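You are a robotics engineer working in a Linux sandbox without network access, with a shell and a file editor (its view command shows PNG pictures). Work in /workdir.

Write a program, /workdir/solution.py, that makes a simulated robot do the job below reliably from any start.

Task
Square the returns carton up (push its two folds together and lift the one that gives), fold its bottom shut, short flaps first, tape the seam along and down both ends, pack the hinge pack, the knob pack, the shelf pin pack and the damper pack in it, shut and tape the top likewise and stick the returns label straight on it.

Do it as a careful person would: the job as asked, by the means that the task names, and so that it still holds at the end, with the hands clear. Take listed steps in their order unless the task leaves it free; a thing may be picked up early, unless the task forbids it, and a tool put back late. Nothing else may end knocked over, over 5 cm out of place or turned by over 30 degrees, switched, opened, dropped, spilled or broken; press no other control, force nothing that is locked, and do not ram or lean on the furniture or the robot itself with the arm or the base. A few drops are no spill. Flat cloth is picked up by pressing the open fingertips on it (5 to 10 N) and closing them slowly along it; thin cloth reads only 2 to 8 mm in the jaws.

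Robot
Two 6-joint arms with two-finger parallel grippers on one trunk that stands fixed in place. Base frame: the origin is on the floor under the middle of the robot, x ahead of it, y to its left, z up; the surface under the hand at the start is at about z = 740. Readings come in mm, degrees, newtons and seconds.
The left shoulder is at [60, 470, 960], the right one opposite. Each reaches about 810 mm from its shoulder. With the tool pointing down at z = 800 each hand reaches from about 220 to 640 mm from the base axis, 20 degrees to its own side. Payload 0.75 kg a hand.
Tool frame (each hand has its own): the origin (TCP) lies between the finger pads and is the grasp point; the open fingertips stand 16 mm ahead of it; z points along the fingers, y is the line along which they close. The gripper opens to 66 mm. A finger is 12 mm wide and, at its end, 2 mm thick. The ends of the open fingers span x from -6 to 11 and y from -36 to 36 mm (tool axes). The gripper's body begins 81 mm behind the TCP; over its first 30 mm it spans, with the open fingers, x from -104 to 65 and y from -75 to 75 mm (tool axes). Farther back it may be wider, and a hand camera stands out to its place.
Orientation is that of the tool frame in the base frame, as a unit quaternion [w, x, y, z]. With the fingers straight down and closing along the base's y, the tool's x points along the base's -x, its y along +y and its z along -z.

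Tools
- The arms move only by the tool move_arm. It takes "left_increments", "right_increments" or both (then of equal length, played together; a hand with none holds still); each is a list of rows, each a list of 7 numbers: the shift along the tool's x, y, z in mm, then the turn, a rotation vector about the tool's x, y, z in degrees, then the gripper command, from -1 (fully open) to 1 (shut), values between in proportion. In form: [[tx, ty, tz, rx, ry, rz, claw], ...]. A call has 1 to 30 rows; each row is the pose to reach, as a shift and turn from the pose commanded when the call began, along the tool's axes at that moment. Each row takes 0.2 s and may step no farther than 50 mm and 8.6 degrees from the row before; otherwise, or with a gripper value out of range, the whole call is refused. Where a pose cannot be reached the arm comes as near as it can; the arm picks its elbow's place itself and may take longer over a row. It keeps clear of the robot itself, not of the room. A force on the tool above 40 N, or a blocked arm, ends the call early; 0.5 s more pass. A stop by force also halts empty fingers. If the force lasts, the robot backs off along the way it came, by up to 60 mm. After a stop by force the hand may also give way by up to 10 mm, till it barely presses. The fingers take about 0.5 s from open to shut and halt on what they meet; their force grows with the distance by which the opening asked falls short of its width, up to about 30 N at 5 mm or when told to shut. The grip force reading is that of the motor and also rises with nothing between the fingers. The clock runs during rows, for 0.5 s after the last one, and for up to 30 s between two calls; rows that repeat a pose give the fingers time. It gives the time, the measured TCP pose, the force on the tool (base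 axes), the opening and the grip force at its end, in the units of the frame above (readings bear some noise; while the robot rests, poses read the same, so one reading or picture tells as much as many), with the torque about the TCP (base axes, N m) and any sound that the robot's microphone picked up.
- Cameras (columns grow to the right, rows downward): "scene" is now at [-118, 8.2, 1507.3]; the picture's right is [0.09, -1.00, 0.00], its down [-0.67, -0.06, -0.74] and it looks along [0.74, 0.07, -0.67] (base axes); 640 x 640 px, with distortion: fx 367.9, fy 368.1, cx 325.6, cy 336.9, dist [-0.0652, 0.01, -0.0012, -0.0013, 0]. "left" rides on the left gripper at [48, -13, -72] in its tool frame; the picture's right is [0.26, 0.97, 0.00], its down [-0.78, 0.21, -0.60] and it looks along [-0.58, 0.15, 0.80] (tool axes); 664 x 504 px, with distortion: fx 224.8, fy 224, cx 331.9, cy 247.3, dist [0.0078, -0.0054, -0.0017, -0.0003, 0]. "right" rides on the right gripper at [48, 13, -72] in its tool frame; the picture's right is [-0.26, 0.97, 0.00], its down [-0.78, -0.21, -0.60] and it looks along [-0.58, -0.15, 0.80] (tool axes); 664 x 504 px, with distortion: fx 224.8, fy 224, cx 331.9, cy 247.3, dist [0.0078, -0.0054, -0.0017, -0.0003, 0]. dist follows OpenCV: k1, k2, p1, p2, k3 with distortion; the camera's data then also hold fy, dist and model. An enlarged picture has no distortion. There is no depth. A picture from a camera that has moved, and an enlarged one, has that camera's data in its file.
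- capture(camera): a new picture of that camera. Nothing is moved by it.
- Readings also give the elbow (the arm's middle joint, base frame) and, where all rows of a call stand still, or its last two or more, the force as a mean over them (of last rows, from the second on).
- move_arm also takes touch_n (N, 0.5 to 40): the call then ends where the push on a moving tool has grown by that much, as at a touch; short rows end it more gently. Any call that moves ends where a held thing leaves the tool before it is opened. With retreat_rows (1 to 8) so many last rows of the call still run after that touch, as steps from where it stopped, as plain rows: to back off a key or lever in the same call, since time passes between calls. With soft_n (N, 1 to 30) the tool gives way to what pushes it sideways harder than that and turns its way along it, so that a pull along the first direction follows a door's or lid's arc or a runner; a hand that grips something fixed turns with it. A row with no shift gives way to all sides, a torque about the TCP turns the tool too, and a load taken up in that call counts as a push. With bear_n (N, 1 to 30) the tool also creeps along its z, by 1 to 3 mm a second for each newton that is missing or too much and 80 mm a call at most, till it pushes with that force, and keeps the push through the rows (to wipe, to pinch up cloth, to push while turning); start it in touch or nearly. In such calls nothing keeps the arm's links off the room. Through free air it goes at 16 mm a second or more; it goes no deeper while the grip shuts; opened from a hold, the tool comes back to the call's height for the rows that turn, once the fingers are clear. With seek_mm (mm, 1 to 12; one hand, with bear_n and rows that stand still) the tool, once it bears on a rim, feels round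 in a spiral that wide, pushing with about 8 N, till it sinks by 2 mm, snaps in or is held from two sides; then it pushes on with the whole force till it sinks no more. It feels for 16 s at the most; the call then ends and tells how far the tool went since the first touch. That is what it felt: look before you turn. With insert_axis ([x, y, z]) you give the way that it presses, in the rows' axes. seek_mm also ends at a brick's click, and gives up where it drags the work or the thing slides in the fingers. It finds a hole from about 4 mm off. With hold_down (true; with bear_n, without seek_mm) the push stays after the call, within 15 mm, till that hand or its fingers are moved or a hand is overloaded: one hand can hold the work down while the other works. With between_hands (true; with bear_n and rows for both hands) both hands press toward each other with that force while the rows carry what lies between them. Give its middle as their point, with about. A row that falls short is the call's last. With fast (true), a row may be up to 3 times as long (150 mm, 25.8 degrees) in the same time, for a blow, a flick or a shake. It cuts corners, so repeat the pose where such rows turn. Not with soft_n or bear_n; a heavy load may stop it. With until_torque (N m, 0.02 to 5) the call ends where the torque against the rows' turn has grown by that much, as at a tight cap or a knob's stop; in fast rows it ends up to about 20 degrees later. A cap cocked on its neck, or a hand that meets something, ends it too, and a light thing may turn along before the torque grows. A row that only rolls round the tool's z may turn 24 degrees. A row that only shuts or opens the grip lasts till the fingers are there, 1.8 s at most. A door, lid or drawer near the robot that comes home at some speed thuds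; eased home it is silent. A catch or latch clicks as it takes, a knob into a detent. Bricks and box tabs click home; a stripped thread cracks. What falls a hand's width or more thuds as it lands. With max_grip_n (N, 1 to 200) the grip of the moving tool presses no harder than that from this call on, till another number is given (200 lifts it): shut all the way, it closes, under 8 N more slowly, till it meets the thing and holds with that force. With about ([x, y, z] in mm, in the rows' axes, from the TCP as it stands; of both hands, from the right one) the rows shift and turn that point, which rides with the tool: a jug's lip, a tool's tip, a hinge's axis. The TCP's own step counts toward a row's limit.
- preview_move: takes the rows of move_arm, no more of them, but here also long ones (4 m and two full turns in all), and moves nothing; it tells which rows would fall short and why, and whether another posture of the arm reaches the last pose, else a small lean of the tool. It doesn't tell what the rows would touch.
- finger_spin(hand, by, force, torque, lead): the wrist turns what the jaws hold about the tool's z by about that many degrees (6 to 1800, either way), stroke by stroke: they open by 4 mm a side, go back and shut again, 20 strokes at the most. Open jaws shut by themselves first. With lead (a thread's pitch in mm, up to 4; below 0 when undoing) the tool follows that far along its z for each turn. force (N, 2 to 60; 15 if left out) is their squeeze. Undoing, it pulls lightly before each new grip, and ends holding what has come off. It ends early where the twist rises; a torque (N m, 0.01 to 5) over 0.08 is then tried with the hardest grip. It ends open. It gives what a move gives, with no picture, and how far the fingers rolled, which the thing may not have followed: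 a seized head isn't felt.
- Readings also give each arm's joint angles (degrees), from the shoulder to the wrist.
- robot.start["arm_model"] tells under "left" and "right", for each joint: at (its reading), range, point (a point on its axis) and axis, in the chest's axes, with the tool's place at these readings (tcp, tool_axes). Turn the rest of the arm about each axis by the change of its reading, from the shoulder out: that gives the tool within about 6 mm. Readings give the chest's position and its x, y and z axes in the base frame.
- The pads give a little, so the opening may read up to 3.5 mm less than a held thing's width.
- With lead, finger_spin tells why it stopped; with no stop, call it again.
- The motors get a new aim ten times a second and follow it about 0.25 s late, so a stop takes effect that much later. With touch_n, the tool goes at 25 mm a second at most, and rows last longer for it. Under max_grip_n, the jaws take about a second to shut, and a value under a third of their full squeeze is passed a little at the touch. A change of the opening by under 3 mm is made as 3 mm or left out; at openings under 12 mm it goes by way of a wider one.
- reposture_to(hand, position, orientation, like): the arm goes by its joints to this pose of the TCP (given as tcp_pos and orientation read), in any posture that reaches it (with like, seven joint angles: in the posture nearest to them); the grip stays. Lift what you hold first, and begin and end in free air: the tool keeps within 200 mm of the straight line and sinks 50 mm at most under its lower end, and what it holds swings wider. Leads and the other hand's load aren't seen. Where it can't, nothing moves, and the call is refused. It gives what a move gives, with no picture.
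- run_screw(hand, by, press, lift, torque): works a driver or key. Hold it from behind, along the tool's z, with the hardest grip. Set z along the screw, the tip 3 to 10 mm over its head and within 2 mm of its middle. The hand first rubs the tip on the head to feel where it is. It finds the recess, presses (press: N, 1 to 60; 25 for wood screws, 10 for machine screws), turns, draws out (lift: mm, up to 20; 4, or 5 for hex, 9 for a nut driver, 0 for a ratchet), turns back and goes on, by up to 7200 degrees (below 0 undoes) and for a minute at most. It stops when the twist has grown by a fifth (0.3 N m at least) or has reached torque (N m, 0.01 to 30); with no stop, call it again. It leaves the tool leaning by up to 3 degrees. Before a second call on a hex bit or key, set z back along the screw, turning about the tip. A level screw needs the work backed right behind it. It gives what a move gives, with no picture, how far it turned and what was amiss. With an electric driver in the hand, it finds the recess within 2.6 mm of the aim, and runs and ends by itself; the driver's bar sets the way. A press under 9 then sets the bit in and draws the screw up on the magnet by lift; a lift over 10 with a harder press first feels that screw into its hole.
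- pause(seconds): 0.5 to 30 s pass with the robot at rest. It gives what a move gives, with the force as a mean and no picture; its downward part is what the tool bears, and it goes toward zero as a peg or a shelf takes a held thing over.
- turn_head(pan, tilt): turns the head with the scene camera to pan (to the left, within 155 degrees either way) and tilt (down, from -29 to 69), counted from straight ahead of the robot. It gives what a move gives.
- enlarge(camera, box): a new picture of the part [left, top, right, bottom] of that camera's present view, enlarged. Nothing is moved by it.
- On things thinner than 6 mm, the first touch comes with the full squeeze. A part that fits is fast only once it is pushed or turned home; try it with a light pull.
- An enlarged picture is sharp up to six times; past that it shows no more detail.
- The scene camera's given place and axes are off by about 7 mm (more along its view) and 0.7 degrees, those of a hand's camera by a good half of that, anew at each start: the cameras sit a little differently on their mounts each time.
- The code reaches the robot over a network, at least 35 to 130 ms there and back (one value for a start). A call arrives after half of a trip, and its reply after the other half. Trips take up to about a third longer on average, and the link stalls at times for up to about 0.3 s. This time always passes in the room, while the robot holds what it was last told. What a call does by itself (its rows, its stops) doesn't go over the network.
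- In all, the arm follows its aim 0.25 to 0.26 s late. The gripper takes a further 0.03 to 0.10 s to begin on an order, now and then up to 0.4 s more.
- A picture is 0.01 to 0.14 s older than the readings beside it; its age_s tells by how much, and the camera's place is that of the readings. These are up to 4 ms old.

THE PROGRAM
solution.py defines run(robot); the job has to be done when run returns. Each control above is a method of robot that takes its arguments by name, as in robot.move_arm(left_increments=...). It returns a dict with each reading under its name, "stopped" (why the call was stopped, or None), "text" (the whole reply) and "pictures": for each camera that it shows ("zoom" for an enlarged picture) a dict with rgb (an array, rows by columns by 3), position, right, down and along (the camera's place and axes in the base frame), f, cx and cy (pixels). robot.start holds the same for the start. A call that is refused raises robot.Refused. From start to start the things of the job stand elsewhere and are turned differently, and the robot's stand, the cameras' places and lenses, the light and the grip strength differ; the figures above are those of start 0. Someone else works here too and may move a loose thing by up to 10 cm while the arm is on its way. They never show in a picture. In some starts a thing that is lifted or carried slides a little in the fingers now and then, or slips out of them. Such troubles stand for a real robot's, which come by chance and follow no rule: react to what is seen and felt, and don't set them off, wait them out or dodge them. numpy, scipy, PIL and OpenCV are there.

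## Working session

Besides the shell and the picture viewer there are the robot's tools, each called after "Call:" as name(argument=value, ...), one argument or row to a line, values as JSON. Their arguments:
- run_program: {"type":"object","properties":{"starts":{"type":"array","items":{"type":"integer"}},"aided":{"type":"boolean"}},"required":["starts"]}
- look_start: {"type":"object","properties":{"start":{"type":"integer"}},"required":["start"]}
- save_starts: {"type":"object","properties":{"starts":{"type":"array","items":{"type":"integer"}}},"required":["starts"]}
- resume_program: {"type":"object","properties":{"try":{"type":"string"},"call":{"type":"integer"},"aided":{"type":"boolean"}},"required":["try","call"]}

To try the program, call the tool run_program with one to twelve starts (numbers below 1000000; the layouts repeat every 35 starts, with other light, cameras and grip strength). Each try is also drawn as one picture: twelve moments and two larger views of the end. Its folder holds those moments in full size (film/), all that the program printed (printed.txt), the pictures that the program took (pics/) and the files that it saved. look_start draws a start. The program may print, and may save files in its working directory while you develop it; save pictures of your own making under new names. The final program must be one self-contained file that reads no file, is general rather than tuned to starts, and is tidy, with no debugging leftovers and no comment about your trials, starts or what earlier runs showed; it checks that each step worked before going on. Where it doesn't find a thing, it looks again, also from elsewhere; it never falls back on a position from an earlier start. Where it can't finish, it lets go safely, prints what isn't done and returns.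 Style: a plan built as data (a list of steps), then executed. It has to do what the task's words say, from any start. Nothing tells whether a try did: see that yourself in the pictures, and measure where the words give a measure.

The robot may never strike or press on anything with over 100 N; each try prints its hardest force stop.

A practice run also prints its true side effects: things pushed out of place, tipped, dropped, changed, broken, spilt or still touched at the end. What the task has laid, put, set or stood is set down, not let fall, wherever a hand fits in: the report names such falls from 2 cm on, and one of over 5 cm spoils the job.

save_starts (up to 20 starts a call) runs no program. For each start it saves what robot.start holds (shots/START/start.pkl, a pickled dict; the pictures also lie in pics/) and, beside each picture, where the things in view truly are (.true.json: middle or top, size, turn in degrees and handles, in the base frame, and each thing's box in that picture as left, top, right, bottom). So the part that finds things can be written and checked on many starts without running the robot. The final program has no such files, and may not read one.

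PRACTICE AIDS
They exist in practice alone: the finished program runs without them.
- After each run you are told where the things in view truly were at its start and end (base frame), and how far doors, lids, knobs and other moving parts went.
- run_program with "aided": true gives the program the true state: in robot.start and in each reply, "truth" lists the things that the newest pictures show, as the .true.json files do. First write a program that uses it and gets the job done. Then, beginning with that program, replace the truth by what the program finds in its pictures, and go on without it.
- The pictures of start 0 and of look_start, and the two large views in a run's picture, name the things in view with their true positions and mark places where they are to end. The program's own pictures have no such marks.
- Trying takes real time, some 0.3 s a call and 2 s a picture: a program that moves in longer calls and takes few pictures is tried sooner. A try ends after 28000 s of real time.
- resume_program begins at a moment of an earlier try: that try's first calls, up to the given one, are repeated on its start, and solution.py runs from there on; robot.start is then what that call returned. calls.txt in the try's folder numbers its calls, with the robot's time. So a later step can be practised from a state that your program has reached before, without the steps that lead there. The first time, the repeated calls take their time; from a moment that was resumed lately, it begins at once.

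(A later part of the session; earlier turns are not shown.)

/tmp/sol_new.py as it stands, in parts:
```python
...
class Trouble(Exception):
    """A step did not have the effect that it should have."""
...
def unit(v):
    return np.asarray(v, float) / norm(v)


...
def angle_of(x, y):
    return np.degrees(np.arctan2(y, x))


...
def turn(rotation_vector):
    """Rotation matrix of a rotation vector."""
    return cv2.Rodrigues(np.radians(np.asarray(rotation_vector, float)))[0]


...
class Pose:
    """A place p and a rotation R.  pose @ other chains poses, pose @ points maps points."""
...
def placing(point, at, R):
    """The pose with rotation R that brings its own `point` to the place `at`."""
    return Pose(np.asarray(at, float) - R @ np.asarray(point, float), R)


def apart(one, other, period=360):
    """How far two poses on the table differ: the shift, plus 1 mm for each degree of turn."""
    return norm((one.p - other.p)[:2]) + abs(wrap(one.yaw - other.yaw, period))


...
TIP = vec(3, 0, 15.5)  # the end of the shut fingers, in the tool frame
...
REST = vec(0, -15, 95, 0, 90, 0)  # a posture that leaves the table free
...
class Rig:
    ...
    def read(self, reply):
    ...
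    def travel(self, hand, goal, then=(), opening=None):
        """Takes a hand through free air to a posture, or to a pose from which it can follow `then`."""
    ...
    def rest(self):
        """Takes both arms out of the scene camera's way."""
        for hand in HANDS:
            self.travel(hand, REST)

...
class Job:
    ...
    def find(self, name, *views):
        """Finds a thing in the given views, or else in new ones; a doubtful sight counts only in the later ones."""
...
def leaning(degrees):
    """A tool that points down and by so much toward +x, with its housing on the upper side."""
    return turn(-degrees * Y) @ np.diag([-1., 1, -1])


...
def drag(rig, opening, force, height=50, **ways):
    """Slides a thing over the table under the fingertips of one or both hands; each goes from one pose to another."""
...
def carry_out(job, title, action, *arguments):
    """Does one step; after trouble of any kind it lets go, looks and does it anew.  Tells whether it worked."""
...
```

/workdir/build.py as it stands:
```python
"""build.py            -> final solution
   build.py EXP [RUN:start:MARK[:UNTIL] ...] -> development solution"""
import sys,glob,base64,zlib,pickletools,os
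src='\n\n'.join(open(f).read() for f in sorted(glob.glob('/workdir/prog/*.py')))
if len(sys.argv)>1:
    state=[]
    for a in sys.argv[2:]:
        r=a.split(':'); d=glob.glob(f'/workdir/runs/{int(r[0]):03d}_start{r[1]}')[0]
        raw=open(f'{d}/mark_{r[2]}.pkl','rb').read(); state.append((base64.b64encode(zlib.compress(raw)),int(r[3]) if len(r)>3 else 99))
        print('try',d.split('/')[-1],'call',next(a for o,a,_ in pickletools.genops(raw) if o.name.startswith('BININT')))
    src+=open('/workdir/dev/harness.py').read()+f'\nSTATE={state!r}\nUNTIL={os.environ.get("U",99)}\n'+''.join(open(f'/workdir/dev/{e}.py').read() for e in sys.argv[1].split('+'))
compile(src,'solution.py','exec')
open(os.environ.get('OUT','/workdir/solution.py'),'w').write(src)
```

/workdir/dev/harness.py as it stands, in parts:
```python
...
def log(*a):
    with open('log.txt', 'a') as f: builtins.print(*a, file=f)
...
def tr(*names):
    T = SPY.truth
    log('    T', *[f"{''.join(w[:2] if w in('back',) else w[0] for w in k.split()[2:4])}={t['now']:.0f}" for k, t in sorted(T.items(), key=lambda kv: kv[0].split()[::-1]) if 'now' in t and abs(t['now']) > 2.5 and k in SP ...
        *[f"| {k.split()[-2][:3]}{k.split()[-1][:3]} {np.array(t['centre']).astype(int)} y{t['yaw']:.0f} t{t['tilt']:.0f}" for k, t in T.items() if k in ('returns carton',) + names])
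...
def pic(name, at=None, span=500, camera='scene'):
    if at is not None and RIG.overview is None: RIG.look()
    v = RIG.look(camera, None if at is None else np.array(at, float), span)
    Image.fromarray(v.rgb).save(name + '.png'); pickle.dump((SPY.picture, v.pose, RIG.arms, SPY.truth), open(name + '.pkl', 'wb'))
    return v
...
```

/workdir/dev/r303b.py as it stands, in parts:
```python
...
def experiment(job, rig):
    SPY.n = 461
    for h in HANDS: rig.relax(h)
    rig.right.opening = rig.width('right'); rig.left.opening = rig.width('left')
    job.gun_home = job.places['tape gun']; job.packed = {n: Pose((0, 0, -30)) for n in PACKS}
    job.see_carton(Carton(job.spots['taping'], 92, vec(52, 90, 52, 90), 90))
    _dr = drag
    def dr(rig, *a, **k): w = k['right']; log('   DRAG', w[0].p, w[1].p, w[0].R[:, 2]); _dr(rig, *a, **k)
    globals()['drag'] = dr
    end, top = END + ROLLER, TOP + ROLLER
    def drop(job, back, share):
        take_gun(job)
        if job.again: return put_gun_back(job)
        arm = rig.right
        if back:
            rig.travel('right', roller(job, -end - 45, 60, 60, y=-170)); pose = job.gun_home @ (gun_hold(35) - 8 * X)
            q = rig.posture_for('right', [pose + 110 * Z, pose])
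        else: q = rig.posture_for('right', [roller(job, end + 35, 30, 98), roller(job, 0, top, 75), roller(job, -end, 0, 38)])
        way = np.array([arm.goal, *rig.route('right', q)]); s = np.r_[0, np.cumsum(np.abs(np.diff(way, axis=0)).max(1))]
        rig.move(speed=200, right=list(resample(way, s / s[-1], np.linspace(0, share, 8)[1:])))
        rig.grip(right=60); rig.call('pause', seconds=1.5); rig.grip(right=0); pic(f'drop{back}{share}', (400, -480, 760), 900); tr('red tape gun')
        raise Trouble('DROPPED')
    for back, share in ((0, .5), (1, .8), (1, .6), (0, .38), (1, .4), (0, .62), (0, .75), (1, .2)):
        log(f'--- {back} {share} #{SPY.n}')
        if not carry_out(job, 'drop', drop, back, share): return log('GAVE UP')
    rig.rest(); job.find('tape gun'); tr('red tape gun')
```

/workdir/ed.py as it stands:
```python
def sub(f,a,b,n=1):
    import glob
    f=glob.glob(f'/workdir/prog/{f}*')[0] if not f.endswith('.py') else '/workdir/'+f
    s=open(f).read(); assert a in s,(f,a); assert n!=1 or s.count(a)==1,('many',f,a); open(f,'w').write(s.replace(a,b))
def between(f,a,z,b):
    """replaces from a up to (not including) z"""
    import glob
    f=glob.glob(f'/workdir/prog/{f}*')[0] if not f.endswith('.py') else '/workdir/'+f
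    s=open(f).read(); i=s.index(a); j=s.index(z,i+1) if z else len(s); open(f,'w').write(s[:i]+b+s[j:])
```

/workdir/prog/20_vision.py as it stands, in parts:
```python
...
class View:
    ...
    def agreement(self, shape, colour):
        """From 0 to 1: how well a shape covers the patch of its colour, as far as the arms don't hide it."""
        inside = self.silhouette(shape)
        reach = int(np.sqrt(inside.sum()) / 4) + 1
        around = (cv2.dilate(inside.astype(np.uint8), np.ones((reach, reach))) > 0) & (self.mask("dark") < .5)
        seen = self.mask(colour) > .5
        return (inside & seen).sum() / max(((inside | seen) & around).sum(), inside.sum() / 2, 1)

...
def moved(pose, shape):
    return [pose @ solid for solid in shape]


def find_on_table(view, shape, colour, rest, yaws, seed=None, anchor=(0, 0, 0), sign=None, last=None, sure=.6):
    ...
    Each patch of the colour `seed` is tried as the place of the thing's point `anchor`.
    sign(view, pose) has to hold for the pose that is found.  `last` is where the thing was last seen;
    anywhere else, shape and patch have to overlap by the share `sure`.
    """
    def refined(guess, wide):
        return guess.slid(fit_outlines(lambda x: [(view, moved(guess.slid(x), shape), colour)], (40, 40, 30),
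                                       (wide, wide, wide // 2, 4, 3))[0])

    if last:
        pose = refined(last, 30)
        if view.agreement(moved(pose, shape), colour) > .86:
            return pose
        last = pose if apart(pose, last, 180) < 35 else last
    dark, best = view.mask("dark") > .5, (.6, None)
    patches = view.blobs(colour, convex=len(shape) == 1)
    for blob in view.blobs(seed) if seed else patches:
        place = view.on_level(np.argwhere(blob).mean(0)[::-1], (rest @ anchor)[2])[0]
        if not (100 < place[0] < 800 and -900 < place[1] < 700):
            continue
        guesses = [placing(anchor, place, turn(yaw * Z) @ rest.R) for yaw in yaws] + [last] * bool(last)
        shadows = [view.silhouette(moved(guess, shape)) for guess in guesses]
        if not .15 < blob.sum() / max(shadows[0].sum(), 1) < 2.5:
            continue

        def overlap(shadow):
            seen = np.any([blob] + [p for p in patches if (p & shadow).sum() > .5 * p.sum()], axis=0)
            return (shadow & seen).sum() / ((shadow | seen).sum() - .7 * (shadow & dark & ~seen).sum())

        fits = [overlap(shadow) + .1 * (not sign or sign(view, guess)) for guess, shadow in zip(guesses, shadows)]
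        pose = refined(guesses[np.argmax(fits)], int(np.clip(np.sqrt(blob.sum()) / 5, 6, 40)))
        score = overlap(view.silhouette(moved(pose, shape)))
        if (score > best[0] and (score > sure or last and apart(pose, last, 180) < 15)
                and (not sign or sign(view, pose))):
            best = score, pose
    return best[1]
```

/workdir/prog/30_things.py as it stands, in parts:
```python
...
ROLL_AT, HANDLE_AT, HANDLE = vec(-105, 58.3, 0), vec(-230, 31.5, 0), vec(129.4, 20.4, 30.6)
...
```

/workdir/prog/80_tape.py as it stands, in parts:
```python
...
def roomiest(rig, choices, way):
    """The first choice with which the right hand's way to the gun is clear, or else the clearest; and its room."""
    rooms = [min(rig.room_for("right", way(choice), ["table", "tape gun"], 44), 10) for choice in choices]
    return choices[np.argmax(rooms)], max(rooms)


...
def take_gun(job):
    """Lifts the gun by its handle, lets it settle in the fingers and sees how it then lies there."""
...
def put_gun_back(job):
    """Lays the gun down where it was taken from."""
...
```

View /workdir/my/m.png

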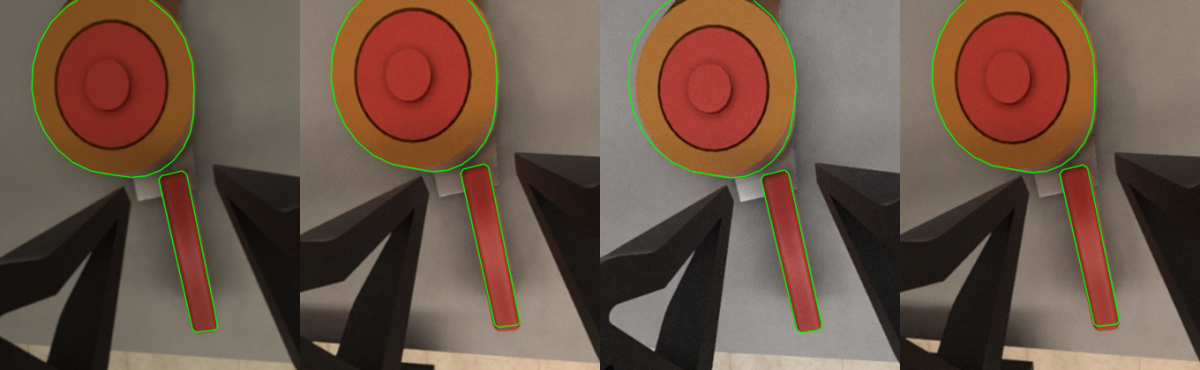

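```bash
cd /workdir && python3 - <<'E'
from ed import *
sub('20','''    if last:
        pose = refined(last, 30)
        if view.agreement(moved(pose, shape), colour) > .86:
''','''    def has_sign(pose):
        return not sign or sign(view, pose)

    if last:
        pose = refined(last, 30)
        if view.agreement(moved(pose, shape), colour) > .86 and has_sign(pose):
''')
sub('20','.1 * (not sign or sign(view, guess)) for','.1 * has_sign(guess) for')
sub('20','''        if (score > best[0] and (score > sure or last and apart(pose, last, 180) < 15)
                and (not sign or sign(view, pose))):
''','''        if score > best[0] and (score > sure or last and apart(pose, last, 180) < 15) and has_sign(pose):
''')
s=open('dev/r303b.py').read(); a=s.index("    end, top =")
open('dev/r303c.py','w').write(s[:a]+'''    home = job.gun_home
    def lay(job, x, y, yaw):
        take_gun(job)
        if job.again: return put_gun_back(job)
        G = Pose((x, y, 769), turn(yaw * Z)) @ Pose((141.5, -50, 0)); out = unit((G @ ROLL_AT - rig.right.shoulder) * (1, 1, 0))
        job.gun_home = G
        try: put_gun_back(job)
        finally: job.gun_home = home
        rig.travel('right', REST); top = job.find('tape gun') @ (ROLL_AT + 24 * Z)
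        if x > 450:
            T = [placing(TIP, top, turn((angle_of(*out[:2]) + a) * Z) @ leaning(l)) for l in (15, 25, 35) for a in (0, 35, -35)]
            drag(rig, 44, 9, right=roomiest(rig, [(t, t + 110 * out) for t in T], lambda w: [w[0] + 50 * Z, *w, w[1] + 60 * Z])[0])
        rig.travel('right', REST); pic(f'lay{x}_{yaw}', (450, -550, 760), 900); tr('red tape gun')
        raise Trouble('LAID')
    for place in ((505, -600, 70), (490, -700, 45), (345, -560, 10), (440, -520, -8), (370, -680, -40)):
        log(f'--- {place} #{SPY.n}')
        if not carry_out(job, 'lay', lay, *place): return log('GAVE UP')
    rig.rest(); job.find('tape gun'); tr('red tape gun')
''')
E
export OMP_NUM_THREADS=1; timeout 570 python3 /tmp/q.py 0 > /tmp/q0.txt 2>&1 & timeout 570 python3 /tmp/q.py 1 > /tmp/q1.txt 2>&1; wait; cat /tmp/q0.txt /tmp/q1.txt; python3 build.py p+r303c 94:303:1
```

```text
DIFF 092_start292/pics/238_right.png tape gun None (567,-660,11)
DIFF 092_start292/pics/538_right.png tape gun None (564,-665,10)
DIFF 093_start272/pics/244_right.png tape gun (629,-599,36) (623,-653,10)
DIFF 093_start272/pics/548_right.png tape gun (630,-601,36) (624,-655,10)
90 [(1.0, '091_start273/pics/008_zoom.png'), (1.0, '091_start273/pics/220_zoom.png'), (1.0, '091_start273/pics/224_right.png'), (1.0, '091_start273/pics/551_right.png')]
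DIFF 091_start306/pics/212_right.png tape gun (536,-584,38) (533,-636,13)
DIFF 091_start306/pics/512_right.png tape gun None (530,-635,13)
90 [(1.0, '091_start274/pics/008_zoom.png'), (1.0, '091_start274/pics/203_zoom.png'), (1.0, '091_start274/pics/207_right.png'), (1.0, '091_start274/pics/509_right.png')]
try 094_start303 call 40
```

Call:
resume_program(
  try="093_start303",
  call=461,
  aided=true,
)

```text
start 303: the program ran to its end; ended at 1551 s after 274 calls; force stops 0; side effects: none; picture: runs/099_start303/film.png
truly, at the start (base frame, mm): returns carton middle [443.0, -195.0, 742.0], turned -105.0 degrees; hinge pack middle [326.0, 31.0, 759.0], turned -101.0 degrees; returns carton inside top [400.0, -183.0, 828.0], turned -105.0 degrees; knob pack middle [254.0, 218.0, 758.0], turned 4.0 degrees; shelf pin pack middle [414.0, 26.0, 755.0], turned 99.0 degrees; damper pack middle [342.0, 176.0, 756.0], turned -94.0 degrees; returns label middle [495.0, 80.0, 815.0], turned -90.0 degrees; returns carton left bottom flap middle [365.0, -137.0, 749.0], turned to 0.0 degrees (shut 90.0, open 0.0); returns carton front bottom flap middle [352.0, -170.0, 742.0], turned to 0.0 degrees (shut 90.0, open 0.0); returns carton left wall middle [452.0, -161.0, 749.0], turned to 2.0 degrees (shut 90.0, open 0.0); returns carton back bottom flap middle [307.0, -334.0, 752.0], turned to 0.0 degrees (shut 90.0, open 0.0); returns carton back wall middle [398.0, -359.0, 752.0], turned to 178.0 degrees (shut 90.0, open 0.0); label feeder middle [521.0, 80.0, 777.0], turned -90.0 degrees; returns carton left top flap middle [539.0, -185.0, 749.0], turned to 0.0 degrees (shut 90.0, open 0.0); returns carton front top flap middle [533.0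, -219.0, 742.0], turned to 0.0 degrees (shut 90.0, open 0.0); returns carton back top flap middle [488.0, -383.0, 752.0], turned to 0.0 degrees (shut 90.0, open 0.0)
truly, at the end (base frame, mm): returns carton middle [415.0, -66.0, 792.0], turned -35.0 degrees; damper pack middle [413.0, -170.0, 799.0], turned -35.0 degrees; returns label middle [495.0, 80.0, 815.0], turned -90.0 degrees; returns carton back top flap middle [341.0, -184.0, 870.0], turned to 51.9 degrees (shut 90.0, open 0.0); red tape gun middle [368.0, -627.0, 769.0], turned 10.0 degrees; returns carton right top flap middle [432.0, -185.0, 840.0], turned to 88.9 degrees (shut 90.0, open 0.0); returns carton back wall middle [321.0, -212.0, 792.0], turned to 92.2 degrees (shut 90.0, open 0.0); returns carton right wall middle [468.0, -209.0, 792.0], turned to 87.8 degrees (shut 90.0, open 0.0)
truly, parts that move: returns carton left bottom flap turns from 90 (shut) to 0 (open) degrees: 0 at the start, 0 to 0 on the way, 0 at the end; returns carton front bottom flap turns from 90 (shut) to 0 (open) degrees: 0 at the start, 0 to 0 on the way, 0 at the end; returns carton left wall turns from 90 (shut) to 0 (open) degrees: 2 at the start, 2 to 2 on the way, 2 at the end; returns carton back bottom flap turns from 90 (shut) to 0 (open) degrees: 0 at the start, 0 to 90 on the way, 90 at the end; returns carton back wall turns from 90 (shut) to 0 (open) degrees: 178 at the start, 92.2 to 178 on the way, 92.2 at the end; returns carton left top flap turns from 90 (shut) to 0 (open) degrees: 0 at the start, 0 to 0 on the way, 0 at the end; returns carton front top flap turns from 90 (shut) to 0 (open) degrees: 0 at the start, 0 to 51.9 on the way, 51.9 at the end; returns carton back top flap turns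 from 90 (shut) to 0 (open) degrees: 0 at the start, 0 to 51.9 on the way, 51.9 at the end
lay: LAID
lay: LAID
lay: a move ended early (right hand out of reach, approached as far as the arm can)
lay: a move ended early (stopped in row 7 (right hand): the held thing left the tool; the commanded pose is now the measured one)
lay: the right hand cannot work at [ 385. -531.  763.]
lay: the right hand cannot work at [ 317. -660.  763.]
```

```bash
cd /workdir && grep -v "~" runs/099_start303/log.txt | grep -v " carton (" | grep -v " hold \[" | grep -v "near tape gun" | cut -c1-130 | head -90
```

```text
--- (505, -600, 70) #464
  #466 tape gun (462,-703,-8) err(-0.8,1.4,-0.0)
   DRAG [ 369.2 -631.7  808.5] [ 462.7 -621.4  808.5] [ 0.  0. -1.]
  #470 feel right 1.8
  #474 tape gun (557,-692,-8) err(-0.4,2.3,0.2)
  #477 tape gun (556,-690,-8) err(-1.2,4.1,0.4)
  #492 tape gun (598,-492,70) err(-3.1,1.2,-0.1)
   DRAG [ 506.7 -569.7  808.7] [ 614.4 -591.9  808.7] [ 0.2 -0.2 -1. ]
  #495 feel right 4.2
    T bat=52 rt=89 | retcar [415 -66 792] y-35 t90 | tapgun [ 605 -627  769] y62 t0
PRINT lay: LAID
  #503 tape gun (713,-525,62) err(-2.7,1.0,-0.2)
  #505 tape gun (713,-525,62) err(-2.5,0.9,-0.2)
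  #507 tape gun (712,-523,62) err(-3.2,2.2,-0.3)
    !! #510 right strain 10.9
--- (490, -700, 45) #520
  #523 tape gun (515,-650,10) err(-1.5,2.6,0.3)
  #526 tape gun (513,-649,10) err(-2.7,3.8,0.3)
  #541 tape gun (623,-640,45) err(-2.7,2.1,0.0)
   DRAG [ 506.2 -672.9  808.7] [ 606.9 -717.2  808.7] [ 0.2 -0.1 -1. ]
  #545 feel right 4.3
    T bat=52 rt=89 | retcar [415 -66 792] y-35 t90 | tapgun [ 589 -751  769] y44 t0
PRINT lay: LAID
  #553 tape gun (723,-687,44) err(-2.6,1.9,0.1)?
  #555 tape gun (723,-687,44) err(-2.6,1.7,0.1)?
   DRAG [ 606.  -717.8  808.7] [ 506.2 -651.1  808.7] [ 0.2 -0.1 -1. ]
  #559 feel right 4.7
  #563 tape gun (621,-617,44) err(-3.3,2.0,0.4)
  #565 tape gun (620,-615,45) err(-4.4,3.2,0.5)
--- (345, -560, 10) #578
  #581 tape gun (514,-650,10) err(-1.5,3.2,0.5)
  #584 tape gun (512,-649,10) err(-2.7,4.4,0.4)
    !! #594 right near stand: -11
    !! #594 right near stand: -40
#594 move_arm: right hand out of reach, approached as far as the arm can: row 6 (row 6: the arm would meet the robot's body; short
PRINT lay: a move ended early (right hand out of reach, approached as far as the arm can)
    !! #597 right near stand: -1
  #608 tape gun (515,-651,10) err(-1.6,1.4,-0.0)
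  #610 tape gun (515,-651,10) err(-1.7,1.7,0.1)
  #613 tape gun (514,-650,10) err(-2.8,2.5,0.0)
#616 move_arm: stopped in row 7 (right hand): the held thing left the tool; the commanded pose is now the measured one
PRINT lay: a move ended early (stopped in row 7 (right hand): the held thing left the tool; the commanded pose is now the measured
  #625 tape gun (509,-679,7) err(-1.5,3.5,0.5)
  #627 tape gun (509,-679,7) err(-1.4,3.5,0.5)
  #630 tape gun (508,-678,8) err(-2.7,4.5,0.5)
--- (440, -520, -8) #643
  #646 tape gun (514,-650,10) err(-1.4,1.6,0.1)
  #649 tape gun (512,-649,10) err(-2.7,2.6,0.1)
PRINT lay: the right hand cannot work at [ 385. -531.  763.]
  #669 tape gun (514,-650,10) err(-1.5,1.7,0.1)
  #671 tape gun (514,-650,10) err(-1.5,1.8,0.1)
  #674 tape gun (512,-649,10) err(-2.7,3.1,0.1)
--- (370, -680, -40) #687
  #690 tape gun (516,-650,10) err(-1.1,2.8,0.4)
  #693 tape gun (515,-648,11) err(-2.3,4.6,0.5)
PRINT lay: the right hand cannot work at [ 317. -660.  763.]
  #713 tape gun (514,-650,10) err(-1.1,2.2,0.1)
  #715 tape gun (514,-650,10) err(-1.1,2.4,0.1)
  #718 tape gun (513,-650,10) err(-2.5,2.9,0.0)
  #735 tape gun (514,-649,10) err(-1.8,2.3,0.1)
    T bat=52 rt=89 | retcar [415 -66 792] y-35 t90 | tapgun [ 368 -627  769] y10 t0
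```

```bash
cd /workdir && python3 build.py && rm -rf old/prog_100 && cp -r prog old/prog_100 && cp solution.py old/solution_100.py && awk 'length>120' solution.py | wc -l; python3 -m pyflakes solution.py 2>&1 | head; grep -n -i "truth\|open(\|pickle\|harness" solution.py; diff old/solution_091.py solution.py; timeout 560 python3 dry.py all | grep -v "^[0-9]* c[0-9]*d[0-9]* END"
```

```text
0
python3.13: No module named pyflakes
503a504,506
>     def has_sign(pose):
>         return not sign or sign(view, pose)
> 
506c509
<         if view.agreement(moved(pose, shape), colour) > .86:
---
>         if view.agreement(moved(pose, shape), colour) > .86 and has_sign(pose):
524,525c527,528
<         pose = refined(guesses[np.argmax([overlap(shadow) for shadow in shadows])],
<                        int(np.clip(np.sqrt(blob.sum()) / 5, 6, 40)))
---
>         fits = [overlap(shadow) + .1 * has_sign(guess) for guess, shadow in zip(guesses, shadows)]
>         pose = refined(guesses[np.argmax(fits)], int(np.clip(np.sqrt(blob.sum()) / 5, 6, 40)))
527,528c530
<         if (score > best[0] and (score > sure or last and apart(pose, last, 180) < 15)
<                 and (not sign or sign(view, pose))):
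---
>         if score > best[0] and (score > sure or last and apart(pose, last, 180) < 15) and has_sign(pose):
627c629
<     return view.shows("warm", gun @ [HANDLE_AT + (x, 0, 8) for x in range(-50, 51, 10)]).mean() > .5
---
>     return view.shows("red", gun @ [HANDLE_AT + (x, 0, 8) for x in range(-50, 51, 10)]).mean() > .5
1695a1698
> GUN_SPACE = vec(460, -620, TABLE)  # with its roll about here, the right hand can grip the gun however it is turned
1702a1706,1733
> def roomiest(rig, choices, way):
>     """The first choice with which the right hand's way to the gun is clear, or else the clearest; and its room."""
>     rooms = [min(rig.room_for("right", way(choice), ["table", "tape gun"], 44), 10) for choice in choices]
>     return choices[np.argmax(rooms)], max(rooms)
> 
> 
> def best_hold(rig, gun):
>     """The hold by which the gun is best lifted from this pose, and the room that it leaves."""
>     return roomiest(rig, [gun_hold(lean) for lean in (28, 36, 44, 20)], lambda hold: [gun @ hold + 120 * Z, gun @ hold])
> 
> 
> def free_gun(job):
>     """Finds the gun; where its handle cannot be gripped, the fingertips first slide it into the open by its roll."""
>     rig = job.rig
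>     for _ in range(4):
>         rig.travel("right", REST)
>         gun = job.find("tape gun")
>         if best_hold(rig, gun)[1] > 3:
>             return gun
>         top = gun @ (ROLL_AT + 24 * Z)
>         shift, heading = (GUN_SPACE - top) * (1, 1, 0), angle_of(*(top - rig.right.shoulder)[:2])
>         touches = [placing(TIP, top, turn((heading + aside) * Z) @ leaning(lean))
>                    for lean in (0, 15, -15, 25, 35, 45, 50) for aside in (0, 35, -35)]
>         ways = [(touch, touch + shift * min(length / norm(shift), 1)) for length in (120, 50) for touch in touches]
>         drag(rig, 44, 9, right=roomiest(rig, ways, lambda way: [way[0] + 50 * Z, *way, way[1] + 60 * Z])[0])
>     raise Trouble("the tape gun's handle cannot be got at")
> 
> 
1705,1707c1736
<     rig = job.rig
<     rig.travel("right", REST)
<     gun = job.find("tape gun")
---
>     rig, gun = job.rig, free_gun(job)
1709,1710c1738
<         hold = max(map(gun_hold, (28, 36, 44, 20)), key=lambda hold: np.isfinite(
<             rig.room_for("right", [gun @ hold + 120 * Z, gun @ hold])))
---
>         hold = best_hold(rig, gun)[0]
0 c2d1 PRINT tape the bottom: name 'gun_way' is not defined
1 c2d1 PRINT tape the bottom: name 'gun_way' is not defined
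2 c3d2 PRINT tape the bottom: name 'gun_way' is not defined
3 c4d1 PRINT tape the bottom: name 'gun_way' is not defined
4 c2d1 PRINT tape the bottom: name 'gun_way' is not defined
5 c4d4 PRINT tape the bottom: name 'gun_way' is not defined
6 c2d0 PRINT tape the bottom: name 'gun_way' is not defined
7 c3d3 PRINT tape the bottom: name 'gun_way' is not defined
8 c2d2 PRINT tape the bottom: name 'gun_way' is not defined
9 c1d1 PRINT tape the bottom: name 'gun_way' is not defined
10 c4d1 PRINT tape the bottom: name 'gun_way' is not defined
11 c3d3 PRINT tape the bottom: name 'gun_way' is not defined
12 c3d1 PRINT tape the bottom: name 'gun_way' is not defined
13 c2d1 PRINT tape the bottom: name 'gun_way' is not defined
14 c1d0 PRINT tape the bottom: name 'gun_way' is not defined
15 c4d2 PRINT tape the bottom: name 'gun_way' is not defined
16 c1d0 PRINT tape the bottom: name 'gun_way' is not defined
17 c3d1 PRINT tape the bottom: name 'gun_way' is not defined
18 c4d1 PRINT tape the bottom: name 'gun_way' is not defined
19 c2d1 4:swing stand11.0; PRINT tape the bottom: name 'gun_way' is not defined
20 c3d1 PRINT tape the bottom: name 'gun_way' is not defined
21 c4d3 PRINT tape the bottom: name 'gun_way' is not defined
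22 c3d0 4:swing stand11.0; PRINT tape the bottom: name 'gun_way' is not defined
23 c3d2 4:swing stand12.0; PRINT tape the bottom: name 'gun_way' is not defined
24 c1d0 4:swing stand22.0; PRINT tape the bottom: name 'gun_way' is not defined
25 c2d2 PRINT tape the bottom: name 'gun_way' is not defined
26 c2d1 PRINT tape the bottom: name 'gun_way' is not defined
27 c3d1 PRINT tape the bottom: name 'gun_way' is not defined
28 c2d1 PRINT tape the bottom: name 'gun_way' is not defined
29 c2d0 PRINT tape the bottom: name 'gun_way' is not defined
30 c2d1 PRINT tape the bottom: name 'gun_way' is not defined
31 c3d2 PRINT tape the bottom: name 'gun_way' is not defined
32 c2d1 4:swing stand20.0; PRINT tape the bottom: name 'gun_way' is not defined
33 c4d1 PRINT tape the bottom: name 'gun_way' is not defined
34 c3d1 PRINT tape the bottom: name 'gun_way' is not defined
```

Call:
run_program(
  starts=[308,309,310,311,312,313,314,315,316,317,334,338],
)

```text
start 308: the program ran to its end; ended at 1134 s after 515 calls; force stops 0; side effects: none; picture: runs/100_start308/film.png
truly, at the start (base frame, mm): returns carton middle [381.0, -181.0, 742.0], turned -98.0 degrees; hinge pack middle [318.0, 40.0, 759.0], turned -96.0 degrees; returns carton inside top [337.0, -175.0, 828.0], turned -98.0 degrees; knob pack middle [310.0, 256.0, 758.0], turned -170.0 degrees; shelf pin pack middle [402.0, 102.0, 755.0], turned 119.0 degrees; damper pack middle [421.0, 275.0, 756.0], turned 84.0 degrees; returns label middle [545.0, 149.0, 815.0], turned -90.0 degrees; label feeder middle [571.0, 149.0, 777.0], turned -90.0 degrees; returns carton left bottom flap middle [297.0, -135.0, 749.0], turned to 0.0 degrees (shut 90.0, open 0.0); returns carton front bottom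 flap middle [288.0, -169.0, 742.0], turned to 0.0 degrees (shut 90.0, open 0.0); returns carton left wall middle [386.0, -146.0, 749.0], turned to 2.0 degrees (shut 90.0, open 0.0); returns carton left top flap middle [475.0, -158.0, 749.0], turned to 0.0 degrees (shut 90.0, open 0.0); returns carton back bottom flap middle [266.0, -337.0, 752.0], turned to 0.0 degrees (shut 90.0, open 0.0); returns carton front top flap middle [474.0, -194.0, 742.0], turned to 0.0 degrees (shut 90.0, open 0.0); returns carton back wall middle [359.0, -350.0, 752.0], turned to 178.0 degrees (shut 90.0, open 0.0); returns carton back top flap middle [452.0, -362.0, 752.0], turned to 0.0 degrees (shut 90.0, open 0.0)
truly, at the end (base frame, mm): returns carton middle [442.0, -70.0, 792.0], turned -35.0 degrees; returns label middle [419.0, -109.0, 845.0], turned -124.0 degrees; red tape gun middle [419.0, -577.0, 769.0], turned 10.0 degrees; returns carton back top flap middle [372.0, -180.0, 843.0], turned to 90.2 degrees (shut 90.0, open 0.0); returns carton right top flap middle [458.0, -190.0, 839.0], turned to 90.0 degrees (shut 90.0, open 0.0); returns carton back wall middle [347.0, -216.0, 792.0], turned to 92.3 degrees (shut 90.0, open 0.0); returns carton right wall middle [494.0, -213.0, 792.0], turned to 87.7 degrees (shut 90.0, open 0.0)
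truly, parts that move: returns carton left bottom flap turns from 90 (shut) to 0 (open) degrees: 0 at the start, 0 to 103.4 on the way, 89.7 at the end; returns carton front bottom flap turns from 90 (shut) to 0 (open) degrees: 0 at the start, -1.3 to 90.3 on the way, 90 at the end; returns carton left wall turns from 90 (shut) to 0 (open) degrees: 2 at the start, 2 to 118.9 on the way, 87.7 at the end; returns carton left top flap turns from 90 (shut) to 0 (open) degrees: 0 at the start, 0 to 104.2 on the way, 90 at the end; returns carton back bottom flap turns from 90 (shut) to 0 (open) degrees: 0 at the start, -1.3 to 90.3 on the way, 90 at the end; returns carton front top flap turns from 90 (shut) to 0 (open) degrees: 0 at the start, 0 to 90.3 on the way, 90.3 at the end; returns carton back wall turns from 90 (shut) to 0 (open) degrees: 178 at the start, 61.1 to 178 on the way, 92.3 at the end; returns carton back top flap turns from 90 (shut) to 0 (open) degrees: 0 at the start, -2.1 to 90.3 on the way, 90.2 at the end
make room for the carton: the hinge pack has been moved
Done.

start 309: the program ran to its end; ended at 1126 s after 485 calls; force stops 0; side effects: none; picture: runs/100_start309/film.png
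truly, at the start (base frame, mm): returns carton middle [400.0, -115.0, 742.0], turned -90.0 degrees; hinge pack middle [295.0, 90.0, 759.0], turned -91.0 degrees; returns carton inside top [355.0, -115.0, 828.0], turned -90.0 degrees; knob pack middle [295.0, 238.0, 758.0], turned -103.0 degrees; shelf pin pack middle [424.0, 91.0, 755.0], turned 153.0 degrees; damper pack middle [402.0, 208.0, 756.0], turned 90.0 degrees; returns label middle [545.0, 130.0, 815.0], turned -90.0 degrees; returns carton left bottom flap middle [310.0, -80.0, 749.0], turned to 0.0 degrees (shut 90.0, open 0.0); returns carton front bottom flap middle [306.0, -115.0, 742.0], turned to 0.0 degrees (shut 90.0, open 0.0); returns carton left wall middle [400.0, -80.0, 749.0], turned to 2.0 degrees (shut 90.0, open 0.0); returns carton left top flap middle [490.0, -80.0, 749.0], turned to 0.0 degrees (shut 90.0, open 0.0); returns carton front top flap middle [494.0, -115.0, 742.0], turned to 0.0 degrees (shut 90.0, open 0.0); returns carton back bottom flap middle [306.0, -285.0, 752.0], turned to 0.0 degrees (shut 90.0, open 0.0); returns carton back wall middle [400.0, -285.0, 752.0], turned to 178.0 degrees (shut 90.0, open 0.0); returns carton back top flap middle [494.0, -285.0, 752.0], turned to 0.0 degrees (shut 90.0, open 0.0); label feeder middle [571.0, 130.0, 777.0], turned -90.0 degrees
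truly, at the end (base frame, mm): returns carton middle [443.0, -70.0, 792.0], turned -34.0 degrees; returns label middle [420.0, -107.0, 845.0], turned -123.0 degrees; red tape gun middle [420.0, -575.0, 769.0], turned 10.0 degrees; returns carton back top flap middle [374.0, -181.0, 843.0], turned to 90.1 degrees (shut 90.0, open 0.0); returns carton right top flap middle [460.0, -189.0, 839.0], turned to 90.0 degrees (shut 90.0, open 0.0); returns carton back wall middle [350.0, -217.0, 792.0], turned to 92.3 degrees (shut 90.0, open 0.0); returns carton right wall middle [497.0, -212.0, 792.0], turned to 87.7 degrees (shut 90.0, open 0.0)
truly, parts that move: returns carton left bottom flap turns from 90 (shut) to 0 (open) degrees: 0 at the start, 0 to 103.6 on the way, 89.7 at the end; returns carton front bottom flap turns from 90 (shut) to 0 (open) degrees: 0 at the start, -1.5 to 90.3 on the way, 90 at the end; returns carton left wall turns from 90 (shut) to 0 (open) degrees: 2 at the start, 2 to 117.2 on the way, 87.7 at the end; returns carton left top flap turns from 90 (shut) to 0 (open) degrees: 0 at the start, 0 to 104.7 on the way, 90 at the end; returns carton front top flap turns from 90 (shut) to 0 (open) degrees: 0 at the start, 0 to 90.3 on the way, 90.3 at the end; returns carton back bottom flap turns from 90 (shut) to 0 (open) degrees: 0 at the start, -1.5 to 90.3 on the way, 90 at the end; returns carton back wall turns from 90 (shut) to 0 (open) degrees: 178 at the start, 62.8 to 178 on the way, 92.3 at the end; returns carton back top flap turns from 90 (shut) to 0 (open) degrees: 0 at the start, -2.2 to 90.3 on the way, 90.1 at the end
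Done.

start 310: the program ran to its end; ended at 1146 s after 495 calls; force stops 0; side effects: none; picture: runs/100_start310/film.png
truly, at the start (base frame, mm): returns carton middle [368.0, -171.0, 742.0], turned -85.0 degrees; hinge pack middle [262.0, 49.0, 759.0], turned -95.0 degrees; returns carton inside top [323.0, -175.0, 828.0], turned -85.0 degrees; knob pack middle [352.0, 274.0, 758.0], turned -83.0 degrees; shelf pin pack middle [346.0, 58.0, 755.0], turned -92.0 degrees; damper pack middle [429.0, 166.0, 756.0], turned 87.0 degrees; returns label middle [539.0, 176.0, 815.0], turned -114.0 degrees; returns carton left wall middle [365.0, -136.0, 749.0], turned to 2.0 degrees (shut 90.0, open 0.0); returns carton front top flap middle [461.0, -164.0, 742.0], turned to 0.0 degrees (shut 90.0, open 0.0); returns carton back wall middle [382.0, -341.0, 752.0], turned to 178.0 degrees (shut 90.0, open 0.0); returns carton left top flap middle [454.0, -129.0, 749.0], turned to 0.0 degrees (shut 90.0, open 0.0); returns carton back top flap middle [475.0, -333.0, 752.0], turned to 0.0 degrees (shut 90.0, open 0.0); returns carton front bottom flap middle [274.0, -179.0, 742.0], turned to 0.0 degrees (shut 90.0, open 0.0); returns carton left bottom flap middle [275.0, -144.0, 749.0], turned to 0.0 degrees (shut 90.0, open 0.0); returns carton back bottom flap middle [288.0, -348.0, 752.0], turned to 0.0 degrees (shut 90.0, open 0.0); label feeder middle [563.0, 166.0, 777.0], turned -114.0 degrees
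truly, at the end (base frame, mm): returns carton middle [426.0, -69.0, 792.0], turned -34.0 degrees; returns label middle [404.0, -110.0, 845.0], turned -124.0 degrees; red tape gun middle [419.0, -625.0, 769.0], turned 10.0 degrees; returns carton back top flap middle [358.0, -181.0, 843.0], turned to 90.1 degrees (shut 90.0, open 0.0); returns carton right top flap middle [444.0, -189.0, 839.0], turned to 90.0 degrees (shut 90.0, open 0.0); returns carton back wall middle [333.0, -216.0, 792.0], turned to 92.3 degrees (shut 90.0, open 0.0); returns carton right wall middle [480.0, -212.0, 792.0], turned to 87.7 degrees (shut 90.0, open 0.0)
truly, parts that move: returns carton left wall turns from 90 (shut) to 0 (open) degrees: 2 at the start, 2 to 117.6 on the way, 87.7 at the end; returns carton front top flap turns from 90 (shut) to 0 (open) degrees: 0 at the start, 0 to 90.3 on the way, 90.3 at the end; returns carton back wall turns from 90 (shut) to 0 (open) degrees: 178 at the start, 62.4 to 178 on the way, 92.3 at the end; returns carton left top flap turns from 90 (shut) to 0 (open) degrees: 0 at the start, 0 to 104.5 on the way, 90 at the end; returns carton back top flap turns from 90 (shut) to 0 (open) degrees: 0 at the start, -2.5 to 90.3 on the way, 90.1 at the end; returns carton front bottom flap turns from 90 (shut) to 0 (open) degrees: 0 at the start, -1.5 to 90.3 on the way, 90 at the end; returns carton left bottom flap turns from 90 (shut) to 0 (open) degrees: 0 at the start, 0 to 104 on the way, 89.7 at the end; returns carton back bottom flap turns from 90 (shut) to 0 (open) degrees: 0 at the start, -1.5 to 90.3 on the way, 90 at the end
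Done.

start 311: the program ran to its end; ended at 1211 s after 512 calls; force stops 0; side effects: none; picture: runs/100_start311/film.png
truly, at the start (base frame, mm): returns carton middle [469.0, -197.0, 742.0], turned -95.0 degrees; hinge pack middle [347.0, 21.0, 759.0], turned 30.0 degrees; returns carton inside top [424.0, -193.0, 828.0], turned -95.0 degrees; knob pack middle [339.0, 150.0, 758.0], turned -42.0 degrees; shelf pin pack middle [514.0, 6.0, 755.0], turned 106.0 degrees; damper pack middle [518.0, 191.0, 756.0], turned 31.0 degrees; returns label middle [595.0, 80.0, 815.0], turned -90.0 degrees; returns carton left bottom flap middle [382.0, -153.0, 749.0], turned to 0.0 degrees (shut 90.0, open 0.0); returns carton front bottom flap middle [375.0, -188.0, 742.0], turned to 0.0 degrees (shut 90.0, open 0.0); returns carton left wall middle [472.0, -162.0, 749.0], turned to 2.0 degrees (shut 90.0, open 0.0); returns carton back bottom flap middle [360.0, -357.0, 752.0], turned to 0.0 degrees (shut 90.0, open 0.0); returns carton back wall middle [453.0, -366.0, 752.0], turned to 178.0 degrees (shut 90.0, open 0.0); returns carton left top flap middle [561.0, -170.0, 749.0], turned to 0.0 degrees (shut 90.0, open 0.0); returns carton front top flap middle [562.0, -205.0, 742.0], turned to 0.0 degrees (shut 90.0, open 0.0); returns carton back top flap middle [546.0, -375.0, 752.0], turned to 0.0 degrees (shut 90.0, open 0.0); label feeder middle [621.0, 80.0, 777.0], turned -90.0 degrees
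truly, at the end (base frame, mm): returns carton middle [441.0, -75.0, 792.0], turned -35.0 degrees; returns label middle [419.0, -115.0, 845.0], turned -124.0 degrees; returns carton back top flap middle [372.0, -186.0, 843.0], turned to 90.1 degrees (shut 90.0, open 0.0); returns carton right top flap middle [458.0, -194.0, 839.0], turned to 90.0 degrees (shut 90.0, open 0.0); red tape gun middle [472.0, -630.0, 769.0], turned 10.0 degrees; returns carton back wall middle [348.0, -221.0, 792.0], turned to 92.3 degrees (shut 90.0, open 0.0); returns carton right wall middle [495.0, -218.0, 792.0], turned to 87.7 degrees (shut 90.0, open 0.0)
truly, parts that move: returns carton left bottom flap turns from 90 (shut) to 0 (open) degrees: 0 at the start, 0 to 103.5 on the way, 89.7 at the end; returns carton front bottom flap turns from 90 (shut) to 0 (open) degrees: 0 at the start, -1 to 90.3 on the way, 90 at the end; returns carton left wall turns from 90 (shut) to 0 (open) degrees: 2 at the start, 2 to 118.3 on the way, 87.7 at the end; returns carton back bottom flap turns from 90 (shut) to 0 (open) degrees: 0 at the start, -1.1 to 90.3 on the way, 90 at the end; returns carton back wall turns from 90 (shut) to 0 (open) degrees: 178 at the start, 61.7 to 178 on the way, 92.3 at the end; returns carton left top flap turns from 90 (shut) to 0 (open) degrees: 0 at the start, 0 to 104.4 on the way, 90 at the end; returns carton front top flap turns from 90 (shut) to 0 (open) degrees: 0 at the start, 0 to 90.3 on the way, 90.3 at the end; returns carton back top flap turns from 90 (shut) to 0 (open) degrees: 0 at the start, -2 to 90.3 on the way, 90.1 at the end
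Done.

start 312: the program ran to its end; ended at 1128 s after 509 calls; force stops 0; side effects: none; picture: runs/100_start312/film.png
truly, at the start (base frame, mm): returns carton middle [417.0, -116.0, 742.0], turned -89.0 degrees; hinge pack middle [323.0, 102.0, 759.0], turned 80.0 degrees; returns carton inside top [373.0, -117.0, 828.0], turned -89.0 degrees; knob pack middle [364.0, 217.0, 758.0], turned 134.0 degrees; shelf pin pack middle [469.0, 60.0, 755.0], turned -168.0 degrees; damper pack middle [481.0, 312.0, 756.0], turned -155.0 degrees; returns label middle [604.0, 20.0, 815.0], turned -115.0 degrees; returns carton left bottom flap middle [327.0, -82.0, 749.0], turned to 0.0 degrees (shut 90.0, open 0.0); returns carton front bottom flap middle [323.0, -117.0, 742.0], turned to 0.0 degrees (shut 90.0, open 0.0); returns carton left wall middle [417.0, -81.0, 749.0], turned to 2.0 degrees (shut 90.0, open 0.0); returns carton back bottom flap middle [325.0, -287.0, 752.0], turned to 0.0 degrees (shut 90.0, open 0.0); returns carton left top flap middle [507.0, -80.0, 749.0], turned to 0.0 degrees (shut 90.0, open 0.0); returns carton back wall middle [419.0, -286.0, 752.0], turned to 178.0 degrees (shut 90.0, open 0.0); returns carton front top flap middle [511.0, -115.0, 742.0], turned to 0.0 degrees (shut 90.0, open 0.0); returns carton back top flap middle [513.0, -285.0, 752.0], turned to 0.0 degrees (shut 90.0, open 0.0)
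truly, at the end (base frame, mm): returns carton middle [444.0, -68.0, 792.0], turned -34.0 degrees; returns label middle [420.0, -108.0, 845.0], turned -124.0 degrees; red tape gun middle [423.0, -575.0, 769.0], turned 11.0 degrees; returns carton back top flap middle [377.0, -180.0, 843.0], turned to 90.2 degrees (shut 90.0, open 0.0); returns carton right top flap middle [463.0, -187.0, 839.0], turned to 90.0 degrees (shut 90.0, open 0.0); returns carton back wall middle [353.0, -216.0, 792.0], turned to 92.2 degrees (shut 90.0, open 0.0); returns carton right wall middle [500.0, -210.0, 792.0], turned to 87.8 degrees (shut 90.0, open 0.0)
truly, parts that move: returns carton left bottom flap turns from 90 (shut) to 0 (open) degrees: 0 at the start, 0 to 103.6 on the way, 89.7 at the end; returns carton front bottom flap turns from 90 (shut) to 0 (open) degrees: 0 at the start, -1.5 to 90.3 on the way, 90 at the end; returns carton left wall turns from 90 (shut) to 0 (open) degrees: 2 at the start, 2 to 117.2 on the way, 87.8 at the end; returns carton back bottom flap turns from 90 (shut) to 0 (open) degrees: 0 at the start, -1.5 to 90.3 on the way, 90 at the end; returns carton left top flap turns from 90 (shut) to 0 (open) degrees: 0 at the start, 0 to 104.5 on the way, 90 at the end; returns carton back wall turns from 90 (shut) to 0 (open) degrees: 178 at the start, 62.8 to 178 on the way, 92.2 at the end; returns carton front top flap turns from 90 (shut) to 0 (open) degrees: 0 at the start, 0 to 90.3 on the way, 90.3 at the end; returns carton back top flap turns from 90 (shut) to 0 (open) degrees: 0 at the start, -2.1 to 90.3 on the way, 90.2 at the end
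pack the knob pack: the knob pack has been moved
Done.

start 313: the program ran to its end; ended at 1185 s after 525 calls; force stops 0; side effects: none; picture: runs/100_start313/film.png
truly, at the start (base frame, mm): returns carton middle [403.0, -219.0, 742.0], turned -68.0 degrees; hinge pack middle [344.0, -33.0, 759.0], turned 173.0 degrees; returns carton inside top [362.0, -236.0, 828.0], turned -68.0 degrees; knob pack middle [329.0, 117.0, 758.0], turned 101.0 degrees; shelf pin pack middle [493.0, 2.0, 755.0], turned -88.0 degrees; damper pack middle [485.0, 171.0, 756.0], turned -42.0 degrees; returns label middle [597.0, 97.0, 815.0], turned -73.0 degrees; returns carton back wall middle [468.0, -376.0, 752.0], turned to 178.0 degrees (shut 90.0, open 0.0); returns carton back top flap middle [555.0, -340.0, 752.0], turned to 0.0 degrees (shut 90.0, open 0.0); returns carton back bottom flap middle [381.0, -411.0, 752.0], turned to 0.0 degrees (shut 90.0, open 0.0); returns carton front top flap middle [490.0, -183.0, 742.0], turned to 0.0 degrees (shut 90.0, open 0.0); returns carton left wall middle [390.0, -186.0, 749.0], turned to 2.0 degrees (shut 90.0, open 0.0); returns carton front bottom flap middle [316.0, -254.0, 742.0], turned to 0.0 degrees (shut 90.0, open 0.0); returns carton left top flap middle [473.0, -152.0, 749.0], turned to 0.0 degrees (shut 90.0, open 0.0); returns carton left bottom flap middle [307.0, -220.0, 749.0], turned to 0.0 degrees (shut 90.0, open 0.0); carton leaflet middle [791.0, -226.0, 873.0], turned -77.0 degrees
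truly, at the end (base frame, mm): returns carton middle [442.0, -63.0, 792.0], turned -35.0 degrees; returns label middle [422.0, -102.0, 845.0], turned -123.0 degrees; returns carton back top flap middle [374.0, -174.0, 843.0], turned to 90.2 degrees (shut 90.0, open 0.0); returns carton right top flap middle [460.0, -182.0, 839.0], turned to 90.0 degrees (shut 90.0, open 0.0); returns carton back wall middle [349.0, -209.0, 792.0], turned to 92.2 degrees (shut 90.0, open 0.0); red tape gun middle [469.0, -677.0, 769.0], turned 10.0 degrees; returns carton right wall middle [496.0, -205.0, 792.0], turned to 87.8 degrees (shut 90.0, open 0.0)
truly, parts that move: returns carton back wall turns from 90 (shut) to 0 (open) degrees: 178 at the start, 61.2 to 178 on the way, 92.2 at the end; returns carton back top flap turns from 90 (shut) to 0 (open) degrees: 0 at the start, -1.2 to 90.3 on the way, 90.2 at the end; returns carton back bottom flap turns from 90 (shut) to 0 (open) degrees: 0 at the start, -1.2 to 90.3 on the way, 90 at the end; returns carton front top flap turns from 90 (shut) to 0 (open) degrees: 0 at the start, 0 to 90.3 on the way, 90.3 at the end; returns carton left wall turns from 90 (shut) to 0 (open) degrees: 2 at the start, 2 to 118.8 on the way, 87.8 at the end; returns carton front bottom flap turns from 90 (shut) to 0 (open) degrees: 0 at the start, -0.9 to 90.3 on the way, 90 at the end; returns carton left top flap turns from 90 (shut) to 0 (open) degrees: 0 at the start, 0 to 104.4 on the way, 90 at the end; returns carton left bottom flap turns from 90 (shut) to 0 (open) degrees: 0 at the start, 0 to 103.3 on the way, 89.7 at the end
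make room for the carton: the shelf pin pack has been moved
Done.

start 314: the program ran to its end; ended at 1184 s after 525 calls; force stops 0; side effects: none; picture: runs/100_start314/film.png
truly, at the start (base frame, mm): returns carton middle [400.0, -165.0, 742.0], turned -90.0 degrees; hinge pack middle [295.0, 40.0, 759.0], turned -91.0 degrees; returns carton inside top [355.0, -165.0, 828.0], turned -90.0 degrees; knob pack middle [291.0, 195.0, 758.0], turned 118.0 degrees; shelf pin pack middle [383.0, 12.0, 755.0], turned 90.0 degrees; damper pack middle [412.0, 111.0, 756.0], turned -62.0 degrees; returns label middle [545.0, 80.0, 815.0], turned -90.0 degrees; returns carton left wall middle [400.0, -130.0, 749.0], turned to 2.0 degrees (shut 90.0, open 0.0); returns carton left bottom flap middle [310.0, -130.0, 749.0], turned to 0.0 degrees (shut 90.0, open 0.0); returns carton front bottom flap middle [306.0, -165.0, 742.0], turned to 0.0 degrees (shut 90.0, open 0.0); returns carton left top flap middle [490.0, -130.0, 749.0], turned to 0.0 degrees (shut 90.0, open 0.0); returns carton front top flap middle [494.0, -165.0, 742.0], turned to 0.0 degrees (shut 90.0, open 0.0); returns carton back wall middle [400.0, -335.0, 752.0], turned to 178.0 degrees (shut 90.0, open 0.0); returns carton back bottom flap middle [306.0, -335.0, 752.0], turned to 0.0 degrees (shut 90.0, open 0.0); returns carton back top flap middle [494.0, -335.0, 752.0], turned to 0.0 degrees (shut 90.0, open 0.0); label feeder middle [571.0, 80.0, 777.0], turned -90.0 degrees
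truly, at the end (base frame, mm): returns carton middle [440.0, -69.0, 792.0], turned -34.0 degrees; returns label middle [418.0, -108.0, 845.0], turned -123.0 degrees; red tape gun middle [421.0, -628.0, 769.0], turned 10.0 degrees; returns carton back top flap middle [372.0, -181.0, 843.0], turned to 90.1 degrees (shut 90.0, open 0.0); returns carton right top flap middle [458.0, -188.0, 839.0], turned to 90.0 degrees (shut 90.0, open 0.0); returns carton back wall middle [347.0, -216.0, 792.0], turned to 92.3 degrees (shut 90.0, open 0.0); returns carton right wall middle [494.0, -211.0, 792.0], turned to 87.7 degrees (shut 90.0, open 0.0)
truly, parts that move: returns carton left wall turns from 90 (shut) to 0 (open) degrees: 2 at the start, 2 to 118.2 on the way, 87.7 at the end; returns carton left bottom flap turns from 90 (shut) to 0 (open) degrees: 0 at the start, 0 to 103.4 on the way, 89.7 at the end; returns carton front bottom flap turns from 90 (shut) to 0 (open) degrees: 0 at the start, -1.4 to 90.3 on the way, 90 at the end; returns carton left top flap turns from 90 (shut) to 0 (open) degrees: 0 at the start, 0 to 104.6 on the way, 90 at the end; returns carton front top flap turns from 90 (shut) to 0 (open) degrees: 0 at the start, -0.3 to 90.3 on the way, 90.3 at the end; returns carton back wall turns from 90 (shut) to 0 (open) degrees: 178 at the start, 61.8 to 178 on the way, 92.3 at the end; returns carton back bottom flap turns from 90 (shut) to 0 (open) degrees: 0 at the start, -1.5 to 90.3 on the way, 90 at the end; returns carton back top flap turns from 90 (shut) to 0 (open) degrees: 0 at the start, -1.8 to 90.3 on the way, 90.1 at the end
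make room for the carton: the shelf pin pack has been moved
Done.

start 315: the program ran to its end; ended at 1128 s after 505 calls; force stops 0; side effects: none; picture: runs/100_start315/film.png
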